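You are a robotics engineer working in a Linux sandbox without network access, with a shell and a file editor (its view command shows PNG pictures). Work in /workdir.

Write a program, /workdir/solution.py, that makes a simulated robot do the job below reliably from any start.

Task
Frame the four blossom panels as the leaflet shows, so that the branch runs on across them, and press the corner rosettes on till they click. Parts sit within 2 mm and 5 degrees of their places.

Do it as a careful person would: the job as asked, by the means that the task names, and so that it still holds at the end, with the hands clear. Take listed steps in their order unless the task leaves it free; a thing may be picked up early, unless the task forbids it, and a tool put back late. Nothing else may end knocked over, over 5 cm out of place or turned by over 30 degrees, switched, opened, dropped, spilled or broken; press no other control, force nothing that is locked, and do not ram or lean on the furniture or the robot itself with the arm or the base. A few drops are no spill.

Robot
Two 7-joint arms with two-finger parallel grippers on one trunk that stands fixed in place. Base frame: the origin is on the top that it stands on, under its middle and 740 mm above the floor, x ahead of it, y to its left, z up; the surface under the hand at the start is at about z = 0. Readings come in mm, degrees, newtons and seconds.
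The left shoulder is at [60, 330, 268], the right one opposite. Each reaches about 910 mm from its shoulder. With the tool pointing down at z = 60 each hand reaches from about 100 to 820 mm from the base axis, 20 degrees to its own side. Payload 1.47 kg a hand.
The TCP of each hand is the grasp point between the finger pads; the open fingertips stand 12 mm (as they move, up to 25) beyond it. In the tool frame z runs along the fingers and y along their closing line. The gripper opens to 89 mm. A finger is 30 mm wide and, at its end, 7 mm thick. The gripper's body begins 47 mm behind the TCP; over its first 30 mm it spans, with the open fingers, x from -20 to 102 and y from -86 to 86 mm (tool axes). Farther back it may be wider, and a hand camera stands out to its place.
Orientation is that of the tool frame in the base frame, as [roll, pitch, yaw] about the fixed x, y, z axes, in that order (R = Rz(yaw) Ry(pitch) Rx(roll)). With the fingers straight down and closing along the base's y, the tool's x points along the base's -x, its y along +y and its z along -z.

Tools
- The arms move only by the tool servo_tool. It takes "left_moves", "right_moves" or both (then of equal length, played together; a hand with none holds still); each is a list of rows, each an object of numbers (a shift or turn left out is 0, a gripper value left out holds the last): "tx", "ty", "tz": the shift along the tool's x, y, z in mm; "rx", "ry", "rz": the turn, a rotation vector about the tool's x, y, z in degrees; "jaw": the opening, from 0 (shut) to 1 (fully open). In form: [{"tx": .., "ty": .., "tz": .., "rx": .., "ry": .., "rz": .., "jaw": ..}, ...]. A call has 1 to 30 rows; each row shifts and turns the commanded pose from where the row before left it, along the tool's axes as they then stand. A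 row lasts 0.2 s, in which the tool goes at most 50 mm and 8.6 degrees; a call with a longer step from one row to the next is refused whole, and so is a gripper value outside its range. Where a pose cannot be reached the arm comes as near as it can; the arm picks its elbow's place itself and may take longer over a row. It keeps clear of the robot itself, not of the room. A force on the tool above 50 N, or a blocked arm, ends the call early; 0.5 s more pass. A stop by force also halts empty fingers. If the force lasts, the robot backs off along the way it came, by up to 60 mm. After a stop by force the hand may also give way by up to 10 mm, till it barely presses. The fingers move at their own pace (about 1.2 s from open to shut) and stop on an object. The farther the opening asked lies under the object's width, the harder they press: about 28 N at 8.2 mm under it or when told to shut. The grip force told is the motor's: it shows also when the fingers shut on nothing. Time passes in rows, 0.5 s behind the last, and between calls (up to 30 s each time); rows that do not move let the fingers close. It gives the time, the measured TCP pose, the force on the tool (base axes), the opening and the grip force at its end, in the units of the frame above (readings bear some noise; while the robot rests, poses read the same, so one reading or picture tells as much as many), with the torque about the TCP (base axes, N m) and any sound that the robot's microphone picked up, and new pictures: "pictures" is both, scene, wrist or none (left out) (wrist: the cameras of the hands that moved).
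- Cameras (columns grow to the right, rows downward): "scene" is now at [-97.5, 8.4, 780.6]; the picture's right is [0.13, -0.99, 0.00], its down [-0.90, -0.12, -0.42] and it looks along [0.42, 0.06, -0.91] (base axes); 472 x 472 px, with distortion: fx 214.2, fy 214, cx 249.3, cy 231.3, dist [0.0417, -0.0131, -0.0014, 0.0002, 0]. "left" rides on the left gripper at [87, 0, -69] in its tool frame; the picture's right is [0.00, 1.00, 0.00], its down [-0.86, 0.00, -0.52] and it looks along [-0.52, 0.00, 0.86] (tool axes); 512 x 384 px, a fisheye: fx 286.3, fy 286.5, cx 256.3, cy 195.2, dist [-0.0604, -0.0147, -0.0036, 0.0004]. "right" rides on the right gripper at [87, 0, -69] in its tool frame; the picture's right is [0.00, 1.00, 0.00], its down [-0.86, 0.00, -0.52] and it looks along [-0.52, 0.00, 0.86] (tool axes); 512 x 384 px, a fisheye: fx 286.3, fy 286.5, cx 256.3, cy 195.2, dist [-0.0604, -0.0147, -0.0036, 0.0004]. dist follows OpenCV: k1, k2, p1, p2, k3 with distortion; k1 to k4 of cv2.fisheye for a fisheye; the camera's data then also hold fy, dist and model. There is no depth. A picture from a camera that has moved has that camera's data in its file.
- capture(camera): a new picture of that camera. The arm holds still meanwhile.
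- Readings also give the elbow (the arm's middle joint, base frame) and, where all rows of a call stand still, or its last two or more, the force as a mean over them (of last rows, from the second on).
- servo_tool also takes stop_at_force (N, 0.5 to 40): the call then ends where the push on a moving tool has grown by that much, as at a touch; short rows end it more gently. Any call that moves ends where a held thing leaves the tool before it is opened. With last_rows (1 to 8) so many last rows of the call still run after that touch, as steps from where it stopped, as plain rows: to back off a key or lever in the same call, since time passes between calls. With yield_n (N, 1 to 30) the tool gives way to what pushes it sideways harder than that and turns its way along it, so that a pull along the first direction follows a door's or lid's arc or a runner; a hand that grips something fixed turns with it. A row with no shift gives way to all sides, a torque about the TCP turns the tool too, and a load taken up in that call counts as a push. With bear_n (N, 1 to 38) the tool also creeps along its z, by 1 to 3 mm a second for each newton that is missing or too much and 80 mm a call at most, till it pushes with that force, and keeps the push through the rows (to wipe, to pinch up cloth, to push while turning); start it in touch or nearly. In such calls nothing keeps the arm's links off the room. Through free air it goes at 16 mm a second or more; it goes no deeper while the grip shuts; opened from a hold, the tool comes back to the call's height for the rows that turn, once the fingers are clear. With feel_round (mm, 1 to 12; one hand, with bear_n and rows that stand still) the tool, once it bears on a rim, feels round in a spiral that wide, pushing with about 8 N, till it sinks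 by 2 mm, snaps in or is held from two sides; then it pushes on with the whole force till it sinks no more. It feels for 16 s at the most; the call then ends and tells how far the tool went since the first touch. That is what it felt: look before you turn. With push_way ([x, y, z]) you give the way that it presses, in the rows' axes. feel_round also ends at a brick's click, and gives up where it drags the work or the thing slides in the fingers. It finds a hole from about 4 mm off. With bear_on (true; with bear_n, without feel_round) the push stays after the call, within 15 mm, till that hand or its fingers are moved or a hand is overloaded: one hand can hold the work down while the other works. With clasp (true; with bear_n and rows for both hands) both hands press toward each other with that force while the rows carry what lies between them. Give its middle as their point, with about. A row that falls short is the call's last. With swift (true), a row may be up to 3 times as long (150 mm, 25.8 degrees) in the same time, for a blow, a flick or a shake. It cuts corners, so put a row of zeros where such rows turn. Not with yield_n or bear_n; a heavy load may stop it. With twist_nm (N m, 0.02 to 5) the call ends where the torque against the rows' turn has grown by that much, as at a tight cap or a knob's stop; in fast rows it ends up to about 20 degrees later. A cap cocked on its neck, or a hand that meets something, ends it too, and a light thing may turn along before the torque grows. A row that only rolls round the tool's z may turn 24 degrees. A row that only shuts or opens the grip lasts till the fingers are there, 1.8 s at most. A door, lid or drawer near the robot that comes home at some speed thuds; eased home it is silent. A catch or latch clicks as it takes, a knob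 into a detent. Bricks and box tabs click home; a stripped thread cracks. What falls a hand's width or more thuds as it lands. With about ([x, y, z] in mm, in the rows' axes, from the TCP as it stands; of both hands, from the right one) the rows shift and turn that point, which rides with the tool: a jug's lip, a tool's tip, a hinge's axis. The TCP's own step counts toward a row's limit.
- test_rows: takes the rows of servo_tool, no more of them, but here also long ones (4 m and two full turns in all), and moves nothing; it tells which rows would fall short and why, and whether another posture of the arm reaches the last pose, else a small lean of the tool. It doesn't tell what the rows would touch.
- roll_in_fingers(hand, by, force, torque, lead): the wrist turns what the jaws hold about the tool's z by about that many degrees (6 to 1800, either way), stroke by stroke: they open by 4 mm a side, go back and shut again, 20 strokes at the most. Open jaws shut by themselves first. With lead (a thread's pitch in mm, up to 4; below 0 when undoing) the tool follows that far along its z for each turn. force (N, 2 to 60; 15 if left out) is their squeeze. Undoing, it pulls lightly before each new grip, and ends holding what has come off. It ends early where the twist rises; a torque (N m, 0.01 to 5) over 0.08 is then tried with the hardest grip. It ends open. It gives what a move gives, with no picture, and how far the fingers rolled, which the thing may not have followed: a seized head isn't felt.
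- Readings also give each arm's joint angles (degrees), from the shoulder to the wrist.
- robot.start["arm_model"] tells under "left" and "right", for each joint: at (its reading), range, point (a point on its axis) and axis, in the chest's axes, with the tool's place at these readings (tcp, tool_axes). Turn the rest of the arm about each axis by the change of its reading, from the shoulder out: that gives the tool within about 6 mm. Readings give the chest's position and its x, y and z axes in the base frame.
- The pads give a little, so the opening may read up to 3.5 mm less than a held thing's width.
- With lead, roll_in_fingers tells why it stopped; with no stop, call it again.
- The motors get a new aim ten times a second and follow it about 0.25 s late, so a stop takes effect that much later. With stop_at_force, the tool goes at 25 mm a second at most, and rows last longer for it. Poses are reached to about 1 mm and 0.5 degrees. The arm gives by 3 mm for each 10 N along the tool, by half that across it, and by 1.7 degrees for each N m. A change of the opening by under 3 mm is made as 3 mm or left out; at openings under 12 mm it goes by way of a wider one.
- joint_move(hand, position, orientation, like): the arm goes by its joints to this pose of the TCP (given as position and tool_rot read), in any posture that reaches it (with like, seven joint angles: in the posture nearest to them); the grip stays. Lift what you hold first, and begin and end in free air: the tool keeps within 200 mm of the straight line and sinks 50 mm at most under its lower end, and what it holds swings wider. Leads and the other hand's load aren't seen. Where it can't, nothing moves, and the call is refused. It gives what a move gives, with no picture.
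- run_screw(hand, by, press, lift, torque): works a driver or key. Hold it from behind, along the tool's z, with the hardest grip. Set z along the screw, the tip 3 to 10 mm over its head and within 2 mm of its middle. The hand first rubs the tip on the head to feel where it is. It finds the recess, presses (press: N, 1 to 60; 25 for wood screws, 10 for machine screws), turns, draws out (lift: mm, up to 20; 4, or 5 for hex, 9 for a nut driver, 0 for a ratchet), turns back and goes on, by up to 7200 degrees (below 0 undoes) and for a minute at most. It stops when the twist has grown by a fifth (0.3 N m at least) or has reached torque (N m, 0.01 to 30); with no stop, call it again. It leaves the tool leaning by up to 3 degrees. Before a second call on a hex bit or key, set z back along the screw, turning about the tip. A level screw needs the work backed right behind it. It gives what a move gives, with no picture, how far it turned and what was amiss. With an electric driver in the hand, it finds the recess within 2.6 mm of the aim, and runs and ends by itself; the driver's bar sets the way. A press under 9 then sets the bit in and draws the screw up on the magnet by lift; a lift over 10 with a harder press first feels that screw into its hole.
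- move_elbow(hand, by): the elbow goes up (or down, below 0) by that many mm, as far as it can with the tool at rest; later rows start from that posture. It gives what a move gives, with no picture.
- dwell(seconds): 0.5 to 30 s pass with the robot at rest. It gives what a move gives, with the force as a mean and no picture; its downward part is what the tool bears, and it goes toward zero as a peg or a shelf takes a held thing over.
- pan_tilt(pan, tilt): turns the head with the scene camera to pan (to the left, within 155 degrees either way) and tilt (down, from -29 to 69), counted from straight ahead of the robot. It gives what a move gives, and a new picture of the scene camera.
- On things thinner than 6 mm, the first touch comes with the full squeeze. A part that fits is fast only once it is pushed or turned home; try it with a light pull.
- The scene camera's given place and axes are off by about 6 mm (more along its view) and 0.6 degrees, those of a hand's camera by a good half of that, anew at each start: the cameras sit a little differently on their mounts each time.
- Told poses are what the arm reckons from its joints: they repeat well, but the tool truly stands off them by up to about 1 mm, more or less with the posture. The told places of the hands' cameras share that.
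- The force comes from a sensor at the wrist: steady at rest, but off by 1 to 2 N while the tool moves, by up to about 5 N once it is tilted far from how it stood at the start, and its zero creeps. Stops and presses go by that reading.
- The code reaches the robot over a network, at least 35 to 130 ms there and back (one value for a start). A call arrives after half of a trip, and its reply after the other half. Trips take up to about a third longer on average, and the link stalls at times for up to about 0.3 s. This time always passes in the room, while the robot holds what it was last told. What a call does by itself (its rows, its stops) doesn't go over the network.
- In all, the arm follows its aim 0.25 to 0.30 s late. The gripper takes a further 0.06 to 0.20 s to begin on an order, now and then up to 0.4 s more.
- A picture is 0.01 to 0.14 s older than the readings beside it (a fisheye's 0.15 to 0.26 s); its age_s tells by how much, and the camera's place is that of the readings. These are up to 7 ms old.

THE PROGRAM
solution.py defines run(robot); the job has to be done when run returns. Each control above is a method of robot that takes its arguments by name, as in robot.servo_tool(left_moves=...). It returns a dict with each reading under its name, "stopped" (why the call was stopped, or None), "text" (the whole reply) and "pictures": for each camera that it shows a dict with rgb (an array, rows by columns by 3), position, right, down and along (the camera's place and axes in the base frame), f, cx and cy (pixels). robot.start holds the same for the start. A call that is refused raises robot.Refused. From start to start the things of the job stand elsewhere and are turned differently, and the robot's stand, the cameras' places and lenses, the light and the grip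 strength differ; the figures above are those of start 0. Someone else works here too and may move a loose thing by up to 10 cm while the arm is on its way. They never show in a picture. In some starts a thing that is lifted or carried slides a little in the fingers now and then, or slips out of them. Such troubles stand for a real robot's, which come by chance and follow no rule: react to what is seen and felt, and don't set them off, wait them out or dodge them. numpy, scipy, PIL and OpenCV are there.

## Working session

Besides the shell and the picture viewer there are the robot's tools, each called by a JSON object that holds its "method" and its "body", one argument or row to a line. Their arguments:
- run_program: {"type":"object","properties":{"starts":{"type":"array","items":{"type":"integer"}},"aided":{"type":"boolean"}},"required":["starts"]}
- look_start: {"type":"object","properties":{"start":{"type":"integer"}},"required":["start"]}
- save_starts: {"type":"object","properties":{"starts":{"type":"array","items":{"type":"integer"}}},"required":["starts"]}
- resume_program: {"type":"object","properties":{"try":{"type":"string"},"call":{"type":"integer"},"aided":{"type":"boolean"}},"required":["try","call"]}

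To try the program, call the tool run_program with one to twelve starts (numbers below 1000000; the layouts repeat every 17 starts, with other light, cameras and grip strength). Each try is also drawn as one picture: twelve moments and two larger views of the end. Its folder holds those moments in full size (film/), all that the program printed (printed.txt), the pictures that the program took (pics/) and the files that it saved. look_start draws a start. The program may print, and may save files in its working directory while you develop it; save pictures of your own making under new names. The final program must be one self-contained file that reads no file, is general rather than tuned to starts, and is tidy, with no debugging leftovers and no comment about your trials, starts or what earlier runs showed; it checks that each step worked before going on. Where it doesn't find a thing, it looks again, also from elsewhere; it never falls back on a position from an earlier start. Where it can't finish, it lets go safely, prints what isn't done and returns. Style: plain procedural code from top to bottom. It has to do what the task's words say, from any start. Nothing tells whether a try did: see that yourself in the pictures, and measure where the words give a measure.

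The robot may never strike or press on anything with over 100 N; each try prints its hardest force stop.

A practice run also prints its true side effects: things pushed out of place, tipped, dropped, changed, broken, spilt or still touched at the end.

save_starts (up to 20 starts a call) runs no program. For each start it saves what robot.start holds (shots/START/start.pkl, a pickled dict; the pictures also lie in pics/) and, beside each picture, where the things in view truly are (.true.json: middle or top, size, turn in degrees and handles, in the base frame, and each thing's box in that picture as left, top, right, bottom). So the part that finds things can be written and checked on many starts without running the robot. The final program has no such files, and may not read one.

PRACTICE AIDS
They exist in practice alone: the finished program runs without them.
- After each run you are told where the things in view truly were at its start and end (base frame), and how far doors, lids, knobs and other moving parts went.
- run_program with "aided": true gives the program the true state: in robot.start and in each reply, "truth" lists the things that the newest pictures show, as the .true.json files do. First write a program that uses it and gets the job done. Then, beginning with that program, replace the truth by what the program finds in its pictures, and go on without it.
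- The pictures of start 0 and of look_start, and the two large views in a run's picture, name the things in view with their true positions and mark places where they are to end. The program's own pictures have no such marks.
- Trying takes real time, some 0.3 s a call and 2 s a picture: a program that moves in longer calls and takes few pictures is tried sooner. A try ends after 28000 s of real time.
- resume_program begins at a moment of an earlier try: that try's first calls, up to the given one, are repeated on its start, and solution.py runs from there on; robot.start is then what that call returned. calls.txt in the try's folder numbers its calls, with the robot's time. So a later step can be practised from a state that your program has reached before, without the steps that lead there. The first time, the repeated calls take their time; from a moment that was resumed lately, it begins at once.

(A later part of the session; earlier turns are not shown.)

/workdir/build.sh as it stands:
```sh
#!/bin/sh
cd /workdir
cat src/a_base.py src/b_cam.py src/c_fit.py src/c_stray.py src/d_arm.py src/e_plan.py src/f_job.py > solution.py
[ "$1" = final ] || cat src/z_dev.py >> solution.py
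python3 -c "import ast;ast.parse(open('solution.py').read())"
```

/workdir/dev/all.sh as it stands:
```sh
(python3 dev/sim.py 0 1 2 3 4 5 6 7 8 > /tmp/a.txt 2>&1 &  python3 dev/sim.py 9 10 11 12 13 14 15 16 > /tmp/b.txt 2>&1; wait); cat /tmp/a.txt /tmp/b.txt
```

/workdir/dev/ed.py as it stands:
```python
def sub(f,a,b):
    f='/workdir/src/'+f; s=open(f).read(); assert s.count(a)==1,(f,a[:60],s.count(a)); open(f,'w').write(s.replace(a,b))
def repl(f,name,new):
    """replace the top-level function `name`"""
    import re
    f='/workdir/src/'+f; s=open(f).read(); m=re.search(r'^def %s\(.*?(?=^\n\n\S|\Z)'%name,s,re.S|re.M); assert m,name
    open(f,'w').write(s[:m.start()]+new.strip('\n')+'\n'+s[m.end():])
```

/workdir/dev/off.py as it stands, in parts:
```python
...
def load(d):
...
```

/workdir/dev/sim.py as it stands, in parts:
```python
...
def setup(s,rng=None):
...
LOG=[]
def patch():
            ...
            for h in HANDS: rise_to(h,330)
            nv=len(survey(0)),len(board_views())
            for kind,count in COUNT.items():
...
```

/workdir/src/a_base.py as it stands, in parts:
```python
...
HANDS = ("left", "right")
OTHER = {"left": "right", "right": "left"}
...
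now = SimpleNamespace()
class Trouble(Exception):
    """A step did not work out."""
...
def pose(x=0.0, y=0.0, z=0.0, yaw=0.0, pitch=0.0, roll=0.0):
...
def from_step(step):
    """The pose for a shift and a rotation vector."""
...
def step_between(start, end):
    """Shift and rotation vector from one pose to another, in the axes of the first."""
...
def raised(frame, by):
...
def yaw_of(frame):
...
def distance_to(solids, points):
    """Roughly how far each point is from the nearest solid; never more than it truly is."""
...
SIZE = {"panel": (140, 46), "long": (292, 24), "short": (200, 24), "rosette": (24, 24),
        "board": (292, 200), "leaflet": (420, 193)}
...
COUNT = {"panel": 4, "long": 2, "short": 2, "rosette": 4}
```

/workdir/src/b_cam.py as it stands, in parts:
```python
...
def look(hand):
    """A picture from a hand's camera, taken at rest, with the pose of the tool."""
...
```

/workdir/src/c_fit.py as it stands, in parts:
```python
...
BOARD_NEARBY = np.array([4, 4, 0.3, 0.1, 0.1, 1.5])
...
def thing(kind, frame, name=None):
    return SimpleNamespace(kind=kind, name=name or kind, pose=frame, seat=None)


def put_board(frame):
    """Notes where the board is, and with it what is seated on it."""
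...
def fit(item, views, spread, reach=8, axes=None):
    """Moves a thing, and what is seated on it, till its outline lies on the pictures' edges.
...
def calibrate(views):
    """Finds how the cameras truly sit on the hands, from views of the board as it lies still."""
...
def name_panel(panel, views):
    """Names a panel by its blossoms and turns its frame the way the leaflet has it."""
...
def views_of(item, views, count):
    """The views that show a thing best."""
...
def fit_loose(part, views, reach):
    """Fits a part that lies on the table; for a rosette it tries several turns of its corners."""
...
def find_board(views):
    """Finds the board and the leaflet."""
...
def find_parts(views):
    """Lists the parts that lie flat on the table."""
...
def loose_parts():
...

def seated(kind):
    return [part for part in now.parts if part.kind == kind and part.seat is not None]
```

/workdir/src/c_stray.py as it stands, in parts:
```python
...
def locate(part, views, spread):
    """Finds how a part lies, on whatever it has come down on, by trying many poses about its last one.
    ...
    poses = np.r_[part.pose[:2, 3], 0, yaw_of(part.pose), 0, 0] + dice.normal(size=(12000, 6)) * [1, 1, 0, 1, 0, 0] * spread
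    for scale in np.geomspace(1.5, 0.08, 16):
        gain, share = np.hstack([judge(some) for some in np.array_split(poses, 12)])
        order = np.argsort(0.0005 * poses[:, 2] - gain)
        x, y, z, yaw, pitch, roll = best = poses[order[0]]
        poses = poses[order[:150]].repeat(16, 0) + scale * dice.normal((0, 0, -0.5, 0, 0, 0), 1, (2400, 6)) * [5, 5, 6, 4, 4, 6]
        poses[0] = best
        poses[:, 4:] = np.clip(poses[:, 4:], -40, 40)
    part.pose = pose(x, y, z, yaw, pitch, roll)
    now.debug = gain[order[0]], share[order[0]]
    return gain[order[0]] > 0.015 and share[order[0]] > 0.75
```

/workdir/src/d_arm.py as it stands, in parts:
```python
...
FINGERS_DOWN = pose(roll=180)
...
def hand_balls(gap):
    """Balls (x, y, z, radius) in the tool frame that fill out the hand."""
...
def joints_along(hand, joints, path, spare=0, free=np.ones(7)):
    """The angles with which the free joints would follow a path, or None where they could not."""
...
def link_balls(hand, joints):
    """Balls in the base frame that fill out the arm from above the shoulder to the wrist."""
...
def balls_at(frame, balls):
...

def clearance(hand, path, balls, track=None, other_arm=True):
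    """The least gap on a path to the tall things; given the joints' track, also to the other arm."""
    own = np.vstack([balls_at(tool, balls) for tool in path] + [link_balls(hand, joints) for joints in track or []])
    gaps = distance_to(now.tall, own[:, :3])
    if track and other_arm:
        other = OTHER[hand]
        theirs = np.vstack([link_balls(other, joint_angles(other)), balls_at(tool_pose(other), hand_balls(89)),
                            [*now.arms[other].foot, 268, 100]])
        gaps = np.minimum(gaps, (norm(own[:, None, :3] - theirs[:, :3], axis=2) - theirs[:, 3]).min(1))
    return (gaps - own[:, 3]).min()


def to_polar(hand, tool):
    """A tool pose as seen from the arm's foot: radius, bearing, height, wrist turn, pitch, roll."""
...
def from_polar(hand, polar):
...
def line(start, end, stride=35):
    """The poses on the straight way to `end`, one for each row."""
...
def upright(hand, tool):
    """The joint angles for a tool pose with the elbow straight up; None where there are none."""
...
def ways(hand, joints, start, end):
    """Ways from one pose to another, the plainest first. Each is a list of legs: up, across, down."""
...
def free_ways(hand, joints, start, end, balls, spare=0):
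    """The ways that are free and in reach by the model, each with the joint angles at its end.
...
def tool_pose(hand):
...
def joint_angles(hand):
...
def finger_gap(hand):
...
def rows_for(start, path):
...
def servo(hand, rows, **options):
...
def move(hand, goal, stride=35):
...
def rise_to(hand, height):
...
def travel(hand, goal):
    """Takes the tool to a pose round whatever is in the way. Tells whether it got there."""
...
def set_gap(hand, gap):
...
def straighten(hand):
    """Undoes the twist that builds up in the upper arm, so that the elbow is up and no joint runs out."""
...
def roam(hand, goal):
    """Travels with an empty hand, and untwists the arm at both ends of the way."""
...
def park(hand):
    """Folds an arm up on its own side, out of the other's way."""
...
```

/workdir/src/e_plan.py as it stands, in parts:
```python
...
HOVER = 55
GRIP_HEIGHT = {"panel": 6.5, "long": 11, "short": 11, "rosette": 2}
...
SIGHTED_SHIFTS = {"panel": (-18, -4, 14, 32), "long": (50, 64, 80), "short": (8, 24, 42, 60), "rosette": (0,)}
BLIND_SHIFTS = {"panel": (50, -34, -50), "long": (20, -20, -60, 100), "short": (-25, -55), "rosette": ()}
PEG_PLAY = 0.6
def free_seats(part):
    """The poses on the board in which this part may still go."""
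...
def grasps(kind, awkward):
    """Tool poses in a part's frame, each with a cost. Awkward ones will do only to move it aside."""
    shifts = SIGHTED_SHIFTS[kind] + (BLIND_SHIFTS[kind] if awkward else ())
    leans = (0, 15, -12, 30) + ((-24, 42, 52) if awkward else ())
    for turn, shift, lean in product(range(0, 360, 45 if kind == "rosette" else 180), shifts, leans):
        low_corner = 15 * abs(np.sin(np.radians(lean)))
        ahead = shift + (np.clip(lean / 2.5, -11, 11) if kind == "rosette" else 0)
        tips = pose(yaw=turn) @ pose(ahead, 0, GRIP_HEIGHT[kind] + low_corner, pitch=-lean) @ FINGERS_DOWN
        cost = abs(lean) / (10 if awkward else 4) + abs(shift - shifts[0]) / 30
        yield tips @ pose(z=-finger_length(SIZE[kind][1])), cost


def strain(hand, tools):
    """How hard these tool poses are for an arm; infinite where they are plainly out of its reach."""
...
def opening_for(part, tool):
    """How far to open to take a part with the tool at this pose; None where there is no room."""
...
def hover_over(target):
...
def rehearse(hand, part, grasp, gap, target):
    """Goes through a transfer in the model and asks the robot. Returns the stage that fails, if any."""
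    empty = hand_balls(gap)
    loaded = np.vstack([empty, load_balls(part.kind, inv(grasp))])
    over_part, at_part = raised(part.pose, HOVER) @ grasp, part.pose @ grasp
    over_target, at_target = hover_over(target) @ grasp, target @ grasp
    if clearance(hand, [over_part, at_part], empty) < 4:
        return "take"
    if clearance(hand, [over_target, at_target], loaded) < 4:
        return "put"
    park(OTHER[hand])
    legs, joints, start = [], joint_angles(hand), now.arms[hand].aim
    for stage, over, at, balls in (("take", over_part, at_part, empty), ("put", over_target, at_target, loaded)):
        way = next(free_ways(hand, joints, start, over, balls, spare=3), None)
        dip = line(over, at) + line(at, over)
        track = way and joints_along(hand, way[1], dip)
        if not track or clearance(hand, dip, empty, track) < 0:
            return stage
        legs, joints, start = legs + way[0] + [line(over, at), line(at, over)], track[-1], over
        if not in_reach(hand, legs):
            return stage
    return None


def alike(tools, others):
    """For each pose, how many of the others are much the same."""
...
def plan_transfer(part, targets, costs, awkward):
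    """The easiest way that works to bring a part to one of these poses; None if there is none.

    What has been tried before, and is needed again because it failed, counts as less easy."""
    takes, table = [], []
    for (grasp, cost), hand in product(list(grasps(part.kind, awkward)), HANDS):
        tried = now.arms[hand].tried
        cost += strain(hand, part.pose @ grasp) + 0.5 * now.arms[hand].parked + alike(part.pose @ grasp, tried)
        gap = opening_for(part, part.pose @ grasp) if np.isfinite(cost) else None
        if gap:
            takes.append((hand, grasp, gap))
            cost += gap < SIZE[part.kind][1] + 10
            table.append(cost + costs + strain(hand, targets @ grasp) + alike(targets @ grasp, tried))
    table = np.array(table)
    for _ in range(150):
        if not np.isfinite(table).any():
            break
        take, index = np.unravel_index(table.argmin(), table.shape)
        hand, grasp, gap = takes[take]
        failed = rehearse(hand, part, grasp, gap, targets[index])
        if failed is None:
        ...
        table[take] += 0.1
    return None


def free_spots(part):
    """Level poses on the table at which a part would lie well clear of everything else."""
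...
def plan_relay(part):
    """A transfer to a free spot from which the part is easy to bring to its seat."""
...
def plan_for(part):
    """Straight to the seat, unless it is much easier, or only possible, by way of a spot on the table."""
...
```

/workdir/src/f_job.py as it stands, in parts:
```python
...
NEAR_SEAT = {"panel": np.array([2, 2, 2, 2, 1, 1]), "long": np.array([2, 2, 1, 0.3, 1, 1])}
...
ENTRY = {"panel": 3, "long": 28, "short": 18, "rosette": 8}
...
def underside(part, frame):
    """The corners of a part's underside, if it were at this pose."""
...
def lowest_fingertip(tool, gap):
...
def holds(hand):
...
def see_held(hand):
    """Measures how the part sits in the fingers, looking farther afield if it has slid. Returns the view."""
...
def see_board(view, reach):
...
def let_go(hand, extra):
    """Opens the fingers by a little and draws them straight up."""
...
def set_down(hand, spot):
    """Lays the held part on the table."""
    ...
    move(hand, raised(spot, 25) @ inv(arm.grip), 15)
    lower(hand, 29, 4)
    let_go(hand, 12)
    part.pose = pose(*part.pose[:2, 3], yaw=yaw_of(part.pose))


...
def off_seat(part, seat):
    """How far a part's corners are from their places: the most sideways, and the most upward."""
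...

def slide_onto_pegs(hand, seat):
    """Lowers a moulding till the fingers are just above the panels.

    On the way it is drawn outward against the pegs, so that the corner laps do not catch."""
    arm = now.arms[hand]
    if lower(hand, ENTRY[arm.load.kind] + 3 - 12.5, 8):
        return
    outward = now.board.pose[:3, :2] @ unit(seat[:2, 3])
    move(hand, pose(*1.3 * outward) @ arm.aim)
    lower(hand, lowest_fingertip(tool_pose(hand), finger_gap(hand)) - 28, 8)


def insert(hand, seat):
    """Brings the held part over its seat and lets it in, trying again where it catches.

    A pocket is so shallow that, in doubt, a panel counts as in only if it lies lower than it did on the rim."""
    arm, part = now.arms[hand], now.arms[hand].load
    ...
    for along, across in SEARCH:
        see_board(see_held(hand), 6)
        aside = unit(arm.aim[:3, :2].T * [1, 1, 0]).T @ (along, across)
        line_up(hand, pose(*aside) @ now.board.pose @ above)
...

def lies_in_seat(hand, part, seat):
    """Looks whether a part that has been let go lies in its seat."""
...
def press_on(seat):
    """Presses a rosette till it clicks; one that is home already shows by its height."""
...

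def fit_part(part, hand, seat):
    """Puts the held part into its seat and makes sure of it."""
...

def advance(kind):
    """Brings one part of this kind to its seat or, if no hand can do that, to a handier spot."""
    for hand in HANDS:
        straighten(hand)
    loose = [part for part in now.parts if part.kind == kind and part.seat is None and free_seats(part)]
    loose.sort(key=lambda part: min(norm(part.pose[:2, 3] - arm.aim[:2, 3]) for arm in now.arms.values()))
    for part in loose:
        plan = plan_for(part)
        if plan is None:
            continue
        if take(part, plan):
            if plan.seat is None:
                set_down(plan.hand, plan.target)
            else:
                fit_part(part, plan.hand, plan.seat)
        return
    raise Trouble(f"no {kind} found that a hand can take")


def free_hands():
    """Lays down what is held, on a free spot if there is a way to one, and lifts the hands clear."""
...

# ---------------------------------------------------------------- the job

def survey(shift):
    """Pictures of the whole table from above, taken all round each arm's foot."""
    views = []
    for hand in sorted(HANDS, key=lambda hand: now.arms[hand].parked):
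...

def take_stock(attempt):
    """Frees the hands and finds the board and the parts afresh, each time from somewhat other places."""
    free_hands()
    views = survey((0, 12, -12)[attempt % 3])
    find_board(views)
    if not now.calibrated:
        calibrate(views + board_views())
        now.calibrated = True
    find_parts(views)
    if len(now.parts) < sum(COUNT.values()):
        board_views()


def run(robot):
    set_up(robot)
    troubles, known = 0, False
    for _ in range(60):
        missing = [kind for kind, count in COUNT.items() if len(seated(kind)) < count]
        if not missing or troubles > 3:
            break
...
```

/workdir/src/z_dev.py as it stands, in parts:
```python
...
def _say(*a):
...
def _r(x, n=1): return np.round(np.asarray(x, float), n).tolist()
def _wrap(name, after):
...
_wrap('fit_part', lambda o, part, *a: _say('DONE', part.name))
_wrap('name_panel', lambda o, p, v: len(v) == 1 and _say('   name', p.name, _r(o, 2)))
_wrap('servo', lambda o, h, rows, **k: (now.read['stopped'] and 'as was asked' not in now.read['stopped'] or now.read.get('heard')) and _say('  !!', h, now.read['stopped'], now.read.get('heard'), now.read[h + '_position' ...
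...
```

```bash
cd /workdir && cp -r src /tmp/src_018 && PYTHONPATH=dev python3 - <<'E'
from ed import *
sub('c_fit.py','pose=frame, seat=None)','pose=frame, seat=None, astray=False)')
repl('d_arm.py','lower','''
def feel(hand, path, force):
    """Moves the tool gently along these poses till it meets this force. Tells whether it did."""
    arm = now.arms[hand]
    servo(hand, rows_for(arm.aim, path), stop_at_force=force)
    stopped = now.read["stopped"]
    arm.aim = tool_pose(hand) if stopped else path[-1]
    if stopped and "as was asked" not in stopped:
        raise Trouble(stopped)
    return bool(stopped)


def lower(hand, by, force):
    """Lowers the tool till it has gone this far or meets this force. Tells whether it met it."""
    arm = now.arms[hand]
    start = arm.aim
    met = feel(hand, line(start, raised(start, -by), max(1.5, by / 29)), force)
    arm.aim = raised(start, arm.aim[2, 3] - start[2, 3])
    return met
''')
repl('f_job.py','slide_onto_pegs','''
def slide_onto_pegs(hand, seat):
    """Lowers a moulding onto its pegs till the fingers are just above the panels.

    It is drawn outward and rocked in, one end after the other, so that the corner laps do not catch."""
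    arm = now.arms[hand]
    if lower(hand, ENTRY[arm.load.kind] + 3 - 12.5, 8):
        return
    outward = 1.8 * np.sign(seat[:2, 1] @ seat[:2, 3])
    depth = lowest_fingertip(arm.aim, finger_gap(hand)) - 28
    tilt = np.degrees(depth / (SIZE[arm.load.kind][0] - 48))
    path = [arm.aim]
    for along, share, pitch in ((-2, 0, 0), (-2, 0.5, tilt), (2, 0.5, tilt), (2, 1, 0), (0, 1, 0)):
        path += line(path[-1], arm.aim @ arm.grip @ pose(along, outward, -share * depth, pitch=pitch) @ inv(arm.grip), 1.5)
    feel(hand, path[1:], 15)
''')
repl('f_job.py','take','''
def lies_as_planned(hand, part):
    """Measures a part on the table from close by. Tells whether it lies much as was thought."""
    planned, name, view = part.pose, part.name, look(hand)
    if fit_loose(part, [view], 10) < 0.5:
        raise Trouble(f"the {part.kind} is not where it was")
    if part.kind == "panel":
        name_panel(part, [view])
    change = step_between(planned, part.pose)
    return part.name == name and norm(change[:2]) < 5 and abs(change[5]) < 6


def take(part, plan):
    """Picks a part up. Returns False, with nothing touched, if the plan turns out not to suit."""
    hand, arm = plan.hand, now.arms[plan.hand]
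    set_gap(hand, plan.gap)
    over_part = raised(part.pose, HOVER) @ plan.grasp
    arrived = roam(hand, over_part)
    if arrived:
        move(hand, over_part)
        if not part.astray and not lies_as_planned(hand, part):
            return False
    arm.tried += [part.pose @ plan.grasp, plan.target @ plan.grasp]
    if not arrived or rehearse(hand, part, plan.grasp, plan.gap, plan.target):
        return False
    move(hand, raised(part.pose, HOVER - 15) @ plan.grasp)
    if lower(hand, HOVER - 15, 6) and tool_pose(hand)[2, 3] > (part.pose @ plan.grasp)[2, 3] + 3.5:
        raise Trouble(f"the fingers met something above the {part.kind}")
    set_gap(hand, 0)
    slid = step_between(part.pose @ plan.grasp, tool_pose(hand))
    arm.load, arm.grip = part, inv(plan.grasp @ from_step(slid * [1, 0, 1, 0, 1, 0]))
    part.astray = True
    if not holds(hand):
        raise Trouble(f"the fingers missed the {part.kind}")
    rise_to(hand, arm.aim[2, 3] + HOVER)
    see_held(hand)
    return True
''')
sub('f_job.py','''    lower(hand, 29, 4)
    let_go(hand, 12)
    part.pose = pose(*part.pose[:2, 3], yaw=yaw_of(part.pose))''','''    lower(hand, 27, 8)
    let_go(hand, 12)
    part.pose, part.astray = pose(*part.pose[:2, 3], yaw=yaw_of(part.pose)), False''')
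sub('f_job.py','''        see_board(see_held(hand), 6)
        sideways''','''        see_board(see_held(hand), 10)
        sideways''')
repl('f_job.py','lies_in_seat','''
def lies_in_seat(part, seat, views):
    """Tells whether these pictures show a part lying in its seat."""
    before = part.pose
    part.seat, part.pose = seat, now.board.pose @ seat
    quality = fit(part, views, NEAR_SEAT[part.kind], 8)
    sideways, upward = off_seat(part, seat)
    part.seat, part.pose = None, before
    return quality > 0.4 and (sideways < 2 and upward < 3.2 if part.kind == "panel" else sideways < 4.5 and upward < 6)
''')
repl('f_job.py','fit_part','''
def finish(part, seat, views):
    """Makes sure that a part which has been let go is home in this seat."""
    if part.kind == "rosette":
        press_on(seat)
    elif not lies_in_seat(part, seat, views):
        raise Trouble(f"the {part.kind} does not lie in its seat")
    part.seat, part.pose, part.astray = seat, now.board.pose @ seat, False


def fit_part(part, hand, seat):
    """Puts the held part into its seat and makes sure of it."""
    insert(hand, seat)
    part.pose, view = now.board.pose @ seat, look(hand)
    see_board(view, 10)
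    finish(part, seat, [view])
''')
repl('f_job.py','advance','''
def advance(kind):
    """Brings one part of this kind to its seat or to a handier spot. A part that lies astray goes first."""
    for hand in HANDS:
        straighten(hand)
    loose = [part for part in loose_parts() if part.kind == kind and free_seats(part)]
    loose.sort(key=lambda part: min(norm(part.pose[:2, 3] - arm.aim[:2, 3]) for arm in now.arms.values()))
    for part in strays() or loose:
        plan = plan_relay(part) if part.astray else plan_for(part)
        if plan is None:
            continue
        if take(part, plan):
            if plan.seat is None:
                set_down(plan.hand, plan.target)
            else:
                fit_part(part, plan.hand, plan.seat)
        return
    raise Trouble(f"no {kind} found that a hand can take")
''')
repl('f_job.py','free_hands','''
def put_aside(hand):
    """Lays the held part on the handiest free spot or, with no way to one, on what is under it."""
    arm = now.arms[hand]
    rise_to(hand, (hover_over(arm.aim @ arm.grip) @ inv(arm.grip))[2, 3] + 25)
    spots = free_spots(arm.load)
    tools = spots @ inv(arm.grip)
    order = np.argsort(strain(hand, tools) + norm(tools[:, :3] - arm.aim[:3], axis=(1, 2)) / 200)
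    for spot in spots[order[:40]]:
        if travel(hand, hover_over(spot) @ inv(arm.grip)):
            set_down(hand, spot)
            return
    lower(hand, (arm.aim @ arm.grip)[2, 3] + 2, 5)
    let_go(hand, 8)


def free_hands():
    """Lays down what is held, notes where something has slipped out, and lifts the hands clear."""
    for hand, arm in now.arms.items():
        if holds(hand):
            put_aside(hand)
        elif arm.load is not None:
            arm.load.pose, arm.load = tool_pose(hand) @ arm.grip, None
        rise_to(hand, 100)
''')
repl('f_job.py','board_views','''
def close_views(place, shift):
    """Close pictures of a place with each camera, the wrist turned three ways."""
    views = []
    for hand in sorted(HANDS, key=lambda hand: now.arms[hand].parked):
        radius, bearing = to_polar(hand, place)[:2]
        park(OTHER[hand])
        set_gap(hand, 89)
        for turn in (-110, 0, 110):
            for nearer, height in ((0, 140), (60, 200), (120, 260)):
                if roam(hand, from_polar(hand, [np.clip(radius - nearer, 290, 620), bearing, height, turn + 2 * shift, 0, 0])):
                    views.append(look(hand))
                    break
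    return views


def seek(part, shift):
    """Looks round the place where a part left the fingers. Tells whether it lies on something there."""
    views = close_views(part.pose, shift)
    put_board(pose(*now.board.pose[:2, 3], yaw=yaw_of(now.board.pose)))
    fit(now.board, views, BOARD_NEARBY, 12)
    if not locate(part, views, 55 + 3 * abs(shift)) or underside(part, part.pose)[:, 2].max() < 7:
        return False
    for seat in free_seats(part):
        if norm((now.board.pose @ seat - part.pose)[:3, 3]) < 8:
            with suppress(Trouble):
                finish(part, seat, views_of(part, views, 3))
            break
    return True
''')
repl('f_job.py','take_stock','''
def take_stock(attempt):
    """Frees the hands and finds the board and the parts afresh, each time from somewhat other places."""
    shift = (0, 12, -12)[attempt % 3]
    free_hands()
    lost = strays()
    if lost and seek(lost[0], shift):
        return
    views = survey(shift)
    find_board(views)
    if not now.calibrated:
        calibrate(views + close_views(now.board.pose, shift))
        now.calibrated = True
    find_parts(views)
    if lost and sum(part.kind == lost[0].kind for part in now.parts) < COUNT[lost[0].kind]:
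        now.parts += lost
        raise Trouble(f"the {lost[0].kind} that fell is not to be seen")
''')
sub('c_fit.py','''def seated(kind):''','''def strays():
    """The parts that were taken up and are not known to lie in their seats or flat on the table."""
    return [part for part in now.parts if part.astray]


def seated(kind):''')
sub('e_plan.py','''    for turn, shift, lean in product(range(0, 360, 45 if kind == "rosette" else 180), shifts, leans):
        low_corner = 15 * abs(np.sin(np.radians(lean)))
        ahead = shift + (np.clip(lean / 2.5, -11, 11) if kind == "rosette" else 0)
        tips = pose(yaw=turn) @ pose(ahead, 0, GRIP_HEIGHT[kind] + low_corner, pitch=-lean) @ FINGERS_DOWN
        cost = abs(lean) / (10 if awkward else 4) + abs(shift - shifts[0]) / 30
''','''    turns = range(0, 360, 45 if kind == "rosette" else 180)
    for turn, shift, lean, higher in product(turns, shifts, leans, (0, 3) if awkward else (0,)):
        low_corner = 15 * abs(np.sin(np.radians(lean)))
        ahead = shift + (np.clip(lean / 2.5, -11, 11) if kind == "rosette" else 0)
        tips = pose(yaw=turn) @ pose(ahead, 0, GRIP_HEIGHT[kind] + higher + low_corner, pitch=-lean) @ FINGERS_DOWN
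        cost = abs(lean) / (10 if awkward else 4) + abs(shift - shifts[0]) / 30 + higher
''')
sub('e_plan.py','"short": (-25, -55), "rosette": ()}','"short": (-25, -55), "rosette": (-8, 8)}')
sub('c_stray.py','''    part.pose = pose(x, y, z, yaw, pitch, roll)
    now.debug = gain[order[0]], share[order[0]]
    return gain[order[0]] > 0.015 and share[order[0]] > 0.75''','''    now.debug = gain[order[0]], share[order[0]]
    if gain[order[0]] < 0.015 or share[order[0]] < 0.75:
        return False
    part.pose = pose(x, y, z, yaw, pitch, roll)
    return True''')
sub('f_job.py','troubles > 3','troubles > MOST_TROUBLES')
sub('f_job.py','''# ---------------------------------------------------------------- the job
''','''# ---------------------------------------------------------------- the job

MOST_TROUBLES = 12

''')
sub('z_dev.py',"_wrap('name_panel', lambda o, p, v: len(v) == 1 and _say('   name', p.name, _r(o, 2)))","""_wrap('locate', lambda o, p, v, s: _say('LOCATE', p.name, o, _r(now.debug, 2), _r(p.pose[:3, 3]), _r(Rotation.from_matrix(p.pose[:3, :3]).as_euler('xyz', degrees=True)), len(v)))
_wrap('feel', lambda o, h, path, f: f == 15 and _say('  rock', o, now.read[h + '_position'], 'F', now.read[h + '_ft_force']))
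_wrap('plan_relay', lambda p, part: part.astray and _say('STRAY PLAN', part.name, p and (_r(p.cost), p.hand, 'gap', p.gap, 'grasp', _r(p.grasp[:3, 3], 0), 'pick', _r(to_polar(p.hand, part.pose @ p.grasp), 0))))
MOST_TROUBLES = 4
import os
if os.path.exists('/workdir/dev/mode.py'): pass
""")
E
grep -n "for _ in range(60)" src/f_job.py; sed -i '/^import os$/d;/mode.py/d' src/z_dev.py; sed -i 's/len(board_views())/len(close_views(now.board.pose,0))/' dev/sim.py; ./build.sh final; sh dev/all.sh | grep -E "cpu|Error|REDO"
```

```text
375:    for _ in range(60):
0 (10, 6) cpu 4 sim 460 bad 0 
1 (10, 6) cpu 3 sim 483 bad 0 
2 (10, 6) cpu 48 sim 426 bad 0 FAIL Trouble('no rosette found that a hand can take')
3 (10, 6) cpu 2 sim 470 bad 0 
4 (10, 6) cpu 9 sim 509 bad 0 
5 (10, 6) cpu 5 sim 459 bad 0 
6 (10, 6) cpu 3 sim 481 bad 0 
7 (10, 6) cpu 3 sim 486 bad 0 
8 (10, 6) cpu 3 sim 511 bad 0 
9 (9, 6) cpu 3 sim 469 bad 0 
10 (7, 6) cpu 5 sim 435 bad 0 
11 (10, 6) cpu 14 sim 531 bad 0 
12 (10, 6) cpu 2 sim 446 bad 0 
13 (10, 6) cpu 2 sim 465 bad 0 
14 (7, 6) cpu 5 sim 458 bad 0 
15 (10, 6) cpu 2 sim 446 bad 0 
16 (10, 6) cpu 4 sim 523 bad 0 
```

```bash
cd /workdir && cat > dev/t.py <<'E'
from sim import *
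import sim,collections
patch(); R=setup(2)
try:
    for h in HANDS: rise_to(h,330)
    survey(0); close_views(now.board.pose,0)
    for kind,count in COUNT.items():
        while len(seated(kind))<count: advance(kind)
except Trouble as e: print(e)
for l in LOG[-4:]: print(*l)
print([(p.name,p.pose[:2,3].round()) for p in loose_parts()], now.board.pose[:2,3], yaw_of(now.board.pose))
print([(h,joint_angles(h).round(),to_polar(h,now.arms[h].aim).round()) for h in HANDS])
re=S.rehearse; C=[]
def rehearse(hand,part,grasp,gap,target):
    r=re(hand,part,grasp,gap,target); C.append((r,hand,to_polar(hand,part.pose@grasp).round(),to_polar(hand,target@grasp).round())); return r
S.rehearse=rehearse
p=loose_parts()[0]
print(plan_transfer(p, now.board.pose @ np.array(free_seats(p)), 0, False)); print(len(C)); [print(*c) for c in C[:6]+C[-3:]]; C.clear()
print(plan_relay(p)); print(len(C)); [print(*c) for c in C[:6]+C[-3:]]
E
python3 dev/t.py
```

```text
no rosette found that a hand can take
short [409. 509.] left 39 [399.  27.  36. -26.   0.] [330. -60.  48.  -4.   0.] 
rosette [ 224. -221.] left 39 [575. -73.  27. -16.   0.] [410. -61.  59.  19.   0.] 
rosette [ 360. -281.] right 39 [304.   9.  27.  16.   0.] [476.  75.  59.  18.   0.] 
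rosette [ 526. -298.] right 39 [467.   4.  27.  16.   0.] [608.  44.  59.   5.   0.] 
[('rosette', array([ 139., -256.]))] [341. 110.] -154.0
[('left', array([-70., -41.,   0., 135.,  -0.,  86.,  -0.]), array([270.,  70., 330.,   0.,   0.,  -0.])), ('right', array([-70., -41.,   0., 135.,  -0.,  86.,  -0.]), array([270., -70., 330.,  -0.,   0.,  -0.]))]
None
28
take left [591. -82.  27.   4.   0.  -0.] [372. -13.  59.  16.   0.  -0.]
take left [591. -82.  27. -41.   0.  -0.] [372. -13.  59.  16.   0.  -0.]
take left [591. -82.  27.  49.   0.  -0.] [372. -13.  59.  16.   0.  -0.]
take left [591. -82.  27. -86.   0.  -0.] [372. -13.  59.  16.   0.  -0.]
take left [591. -82.  27.  94.   0.  -0.] [372. -13.  59.  16.   0.  -0.]
take left [ 591.  -82.   27. -131.    0.   -0.] [372. -13.  59.  16.   0.  -0.]
take left [592. -82.  31.  94. -30.  -0.] [371. -13.  63.  61. -30.  -0.]
take left [ 592.  -82.   31. -131.  -30.   -0.] [371. -13.  63.  61. -30.  -0.]
take left [593. -82.  31. 139. -30.  -0.] [371. -13.  63.  61. -30.  -0.]
None
150
take left [591. -82.  27. -41.   0.  -0.] [520. -79.  27.  79.   0.  -0.]
take left [591. -82.  27. -86.   0.  -0.] [514. -83.  27.  38.   0.  -0.]
take left [585. -82.  27. -42.   0.  -0.] [518. -80.  27.  80.   0.  -0.]
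take left [591. -82.  27. -87.   0.  -0.] [508. -83.  27.  38.   0.  -0.]
take left [592. -83.  27. -85.   0.  -0.] [521. -82.  27.  37.   0.  -0.]
take left [597. -83.  27. -41.   0.  -0.] [521. -78.  27.  78.   0.  -0.]
take left [582. -82.  31.   4. -30.  -0.] [476. -70.  31. 115. -30.  -0.]
put left [591. -81.  31.  93.  24.  -0.] [ 482.  -79.   31. -116.   24.   -0.]
take left [ 597.  -82.   30. -132.    0.   -0.] [506. -83.  30.  -7.   0.  -0.]
```

```bash
cd /workdir && cat >> dev/t.py <<'E'
hand='left'
for grasp,cost in list(grasps('rosette',False))[:32:2]:
    over,at=raised(p.pose,HOVER)@grasp,p.pose@grasp; empty=hand_balls(39)
    q=upright(hand,over)
    if q is None: continue
    w=next(free_ways(hand,joint_angles(hand),now.arms[hand].aim,over,empty,spare=3),None)
    w0=next(free_ways(hand,joint_angles(hand),now.arms[hand].aim,over,empty,spare=0),None)
    tr=w0 and joints_along(hand,w0[1],line(over,at))
    print(to_polar(hand,at).round(),'tall %.0f'%clearance(hand,[over,at],empty),'links %.0f'%clearance(hand,[over],empty,[q]),'links-noother %.0f'%clearance(hand,[over],empty,[q],False),w is not None,w0 is not None,w0 and w0[1].round(), tr and clearance(hand,line(over,at),empty,tr).round())
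E
python3 dev/t.py | tail -16
```

```text
put left [591. -81.  31.  93.  24.  -0.] [ 482.  -79.   31. -116.   24.   -0.]
take left [ 597.  -82.   30. -132.    0.   -0.] [506. -83.  30.  -7.   0.  -0.]
[ 591.  -82.   27. -131.    0.   -0.] tall -7 links -40 links-noother -7 False False None None
[ 591.  -82.   30. -131.   12.   -0.] tall -9 links -42 links-noother -9 False False None None
[591. -82.  27. -86.   0.  -0.] tall -18 links -40 links-noother -18 False False None None
[591. -82.  30. -86.  12.  -0.] tall -30 links -69 links-noother -30 False False None None
[591. -82.  27. -41.   0.  -0.] tall -45 links -45 links-noother -45 False False None None
[592. -82.  30. -41.  12.   0.] tall -50 links -76 links-noother -50 False False None None
[591. -82.  27.   4.   0.  -0.] tall 0 links -40 links-noother 0 False False None None
[592. -82.  30.   4.  12.  -0.] tall -8 links -54 links-noother -8 False False None None
[591. -82.  27.  49.   0.  -0.] tall -7 links -40 links-noother -7 False False None None
[592. -82.  30.  49.  12.  -0.] tall -4 links -25 links-noother -4 False False None None
[591. -82.  27.  94.   0.  -0.] tall 7 links -40 links-noother 7 False False None None
[591. -82.  30.  94.  12.  -0.] tall 15 links -11 links-noother 25 False False None None
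[591. -82.  27. 139.   0.  -0.] tall 7 links -40 links-noother 7 False False None None
[591. -82.  30. 139.  12.  -0.] tall 22 links -8 links-noother 34 False False None None
```

```bash
cd /workdir && PYTHONPATH=dev python3 - <<'E'
from ed import *
repl('d_arm.py','clearance','''
def clearance(hand, path, balls, track=None, other_arm=True):
    """The least gap on a path to what stands fixed; given the joints' track, also to the other arm."""
    own = np.vstack([balls_at(tool, balls) for tool in path] + [link_balls(hand, joints) for joints in track or []])
    other = OTHER[hand]
    theirs = np.array([[*now.arms[other].foot, 268, 100]])
    if track and other_arm:
        theirs = np.vstack([theirs, link_balls(other, joint_angles(other)), balls_at(tool_pose(other), hand_balls(89))])
    gaps = (norm(own[:, None, :3] - theirs[:, :3], axis=2) - theirs[:, 3]).min(1)
    return (np.minimum(gaps, distance_to(now.tall, own[:, :3])) - own[:, 3]).min()
''')
sub('e_plan.py','''    if clearance(hand, [over_part, at_part], empty) < 4:
        return "take"
''','')
sub('e_plan.py','''        tried = now.arms[hand].tried
        cost += strain(hand, part.pose @ grasp) + 0.5 * now.arms[hand].parked + alike(part.pose @ grasp, tried)
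        gap = opening_for(part, part.pose @ grasp) if np.isfinite(cost) else None
        if gap:
''','''        tool, tried = part.pose @ grasp, now.arms[hand].tried
        cost += strain(hand, tool) + 0.5 * now.arms[hand].parked + alike(tool, tried)
        gap = np.isfinite(cost) and opening_for(part, tool)
        if gap and clearance(hand, [tool, raised(tool, HOVER)], hand_balls(gap)) >= 4:
''')
E
./build.sh final; sh dev/all.sh | grep -E "cpu|Error|REDO"
```

```text
0 (10, 6) cpu 3 sim 460 bad 0 
1 (10, 6) cpu 3 sim 483 bad 0 
2 (10, 6) cpu 9 sim 467 bad 0 
3 (10, 6) cpu 2 sim 470 bad 0 
4 (10, 6) cpu 6 sim 510 bad 0 
5 (10, 6) cpu 3 sim 459 bad 0 
6 (10, 6) cpu 3 sim 479 bad 0 
7 (10, 6) cpu 3 sim 486 bad 0 
8 (10, 6) cpu 3 sim 509 bad 0 
9 (9, 6) cpu 3 sim 468 bad 0 
10 (7, 6) cpu 4 sim 435 bad 0 
11 (10, 6) cpu 13 sim 531 bad 0 
12 (10, 6) cpu 2 sim 446 bad 0 
13 (10, 6) cpu 2 sim 465 bad 0 
14 (7, 6) cpu 4 sim 458 bad 0 
15 (10, 6) cpu 2 sim 446 bad 0 
16 (10, 6) cpu 4 sim 523 bad 0 
```

```bash
cd /workdir && ./build.sh
```

```text
(no output)
```

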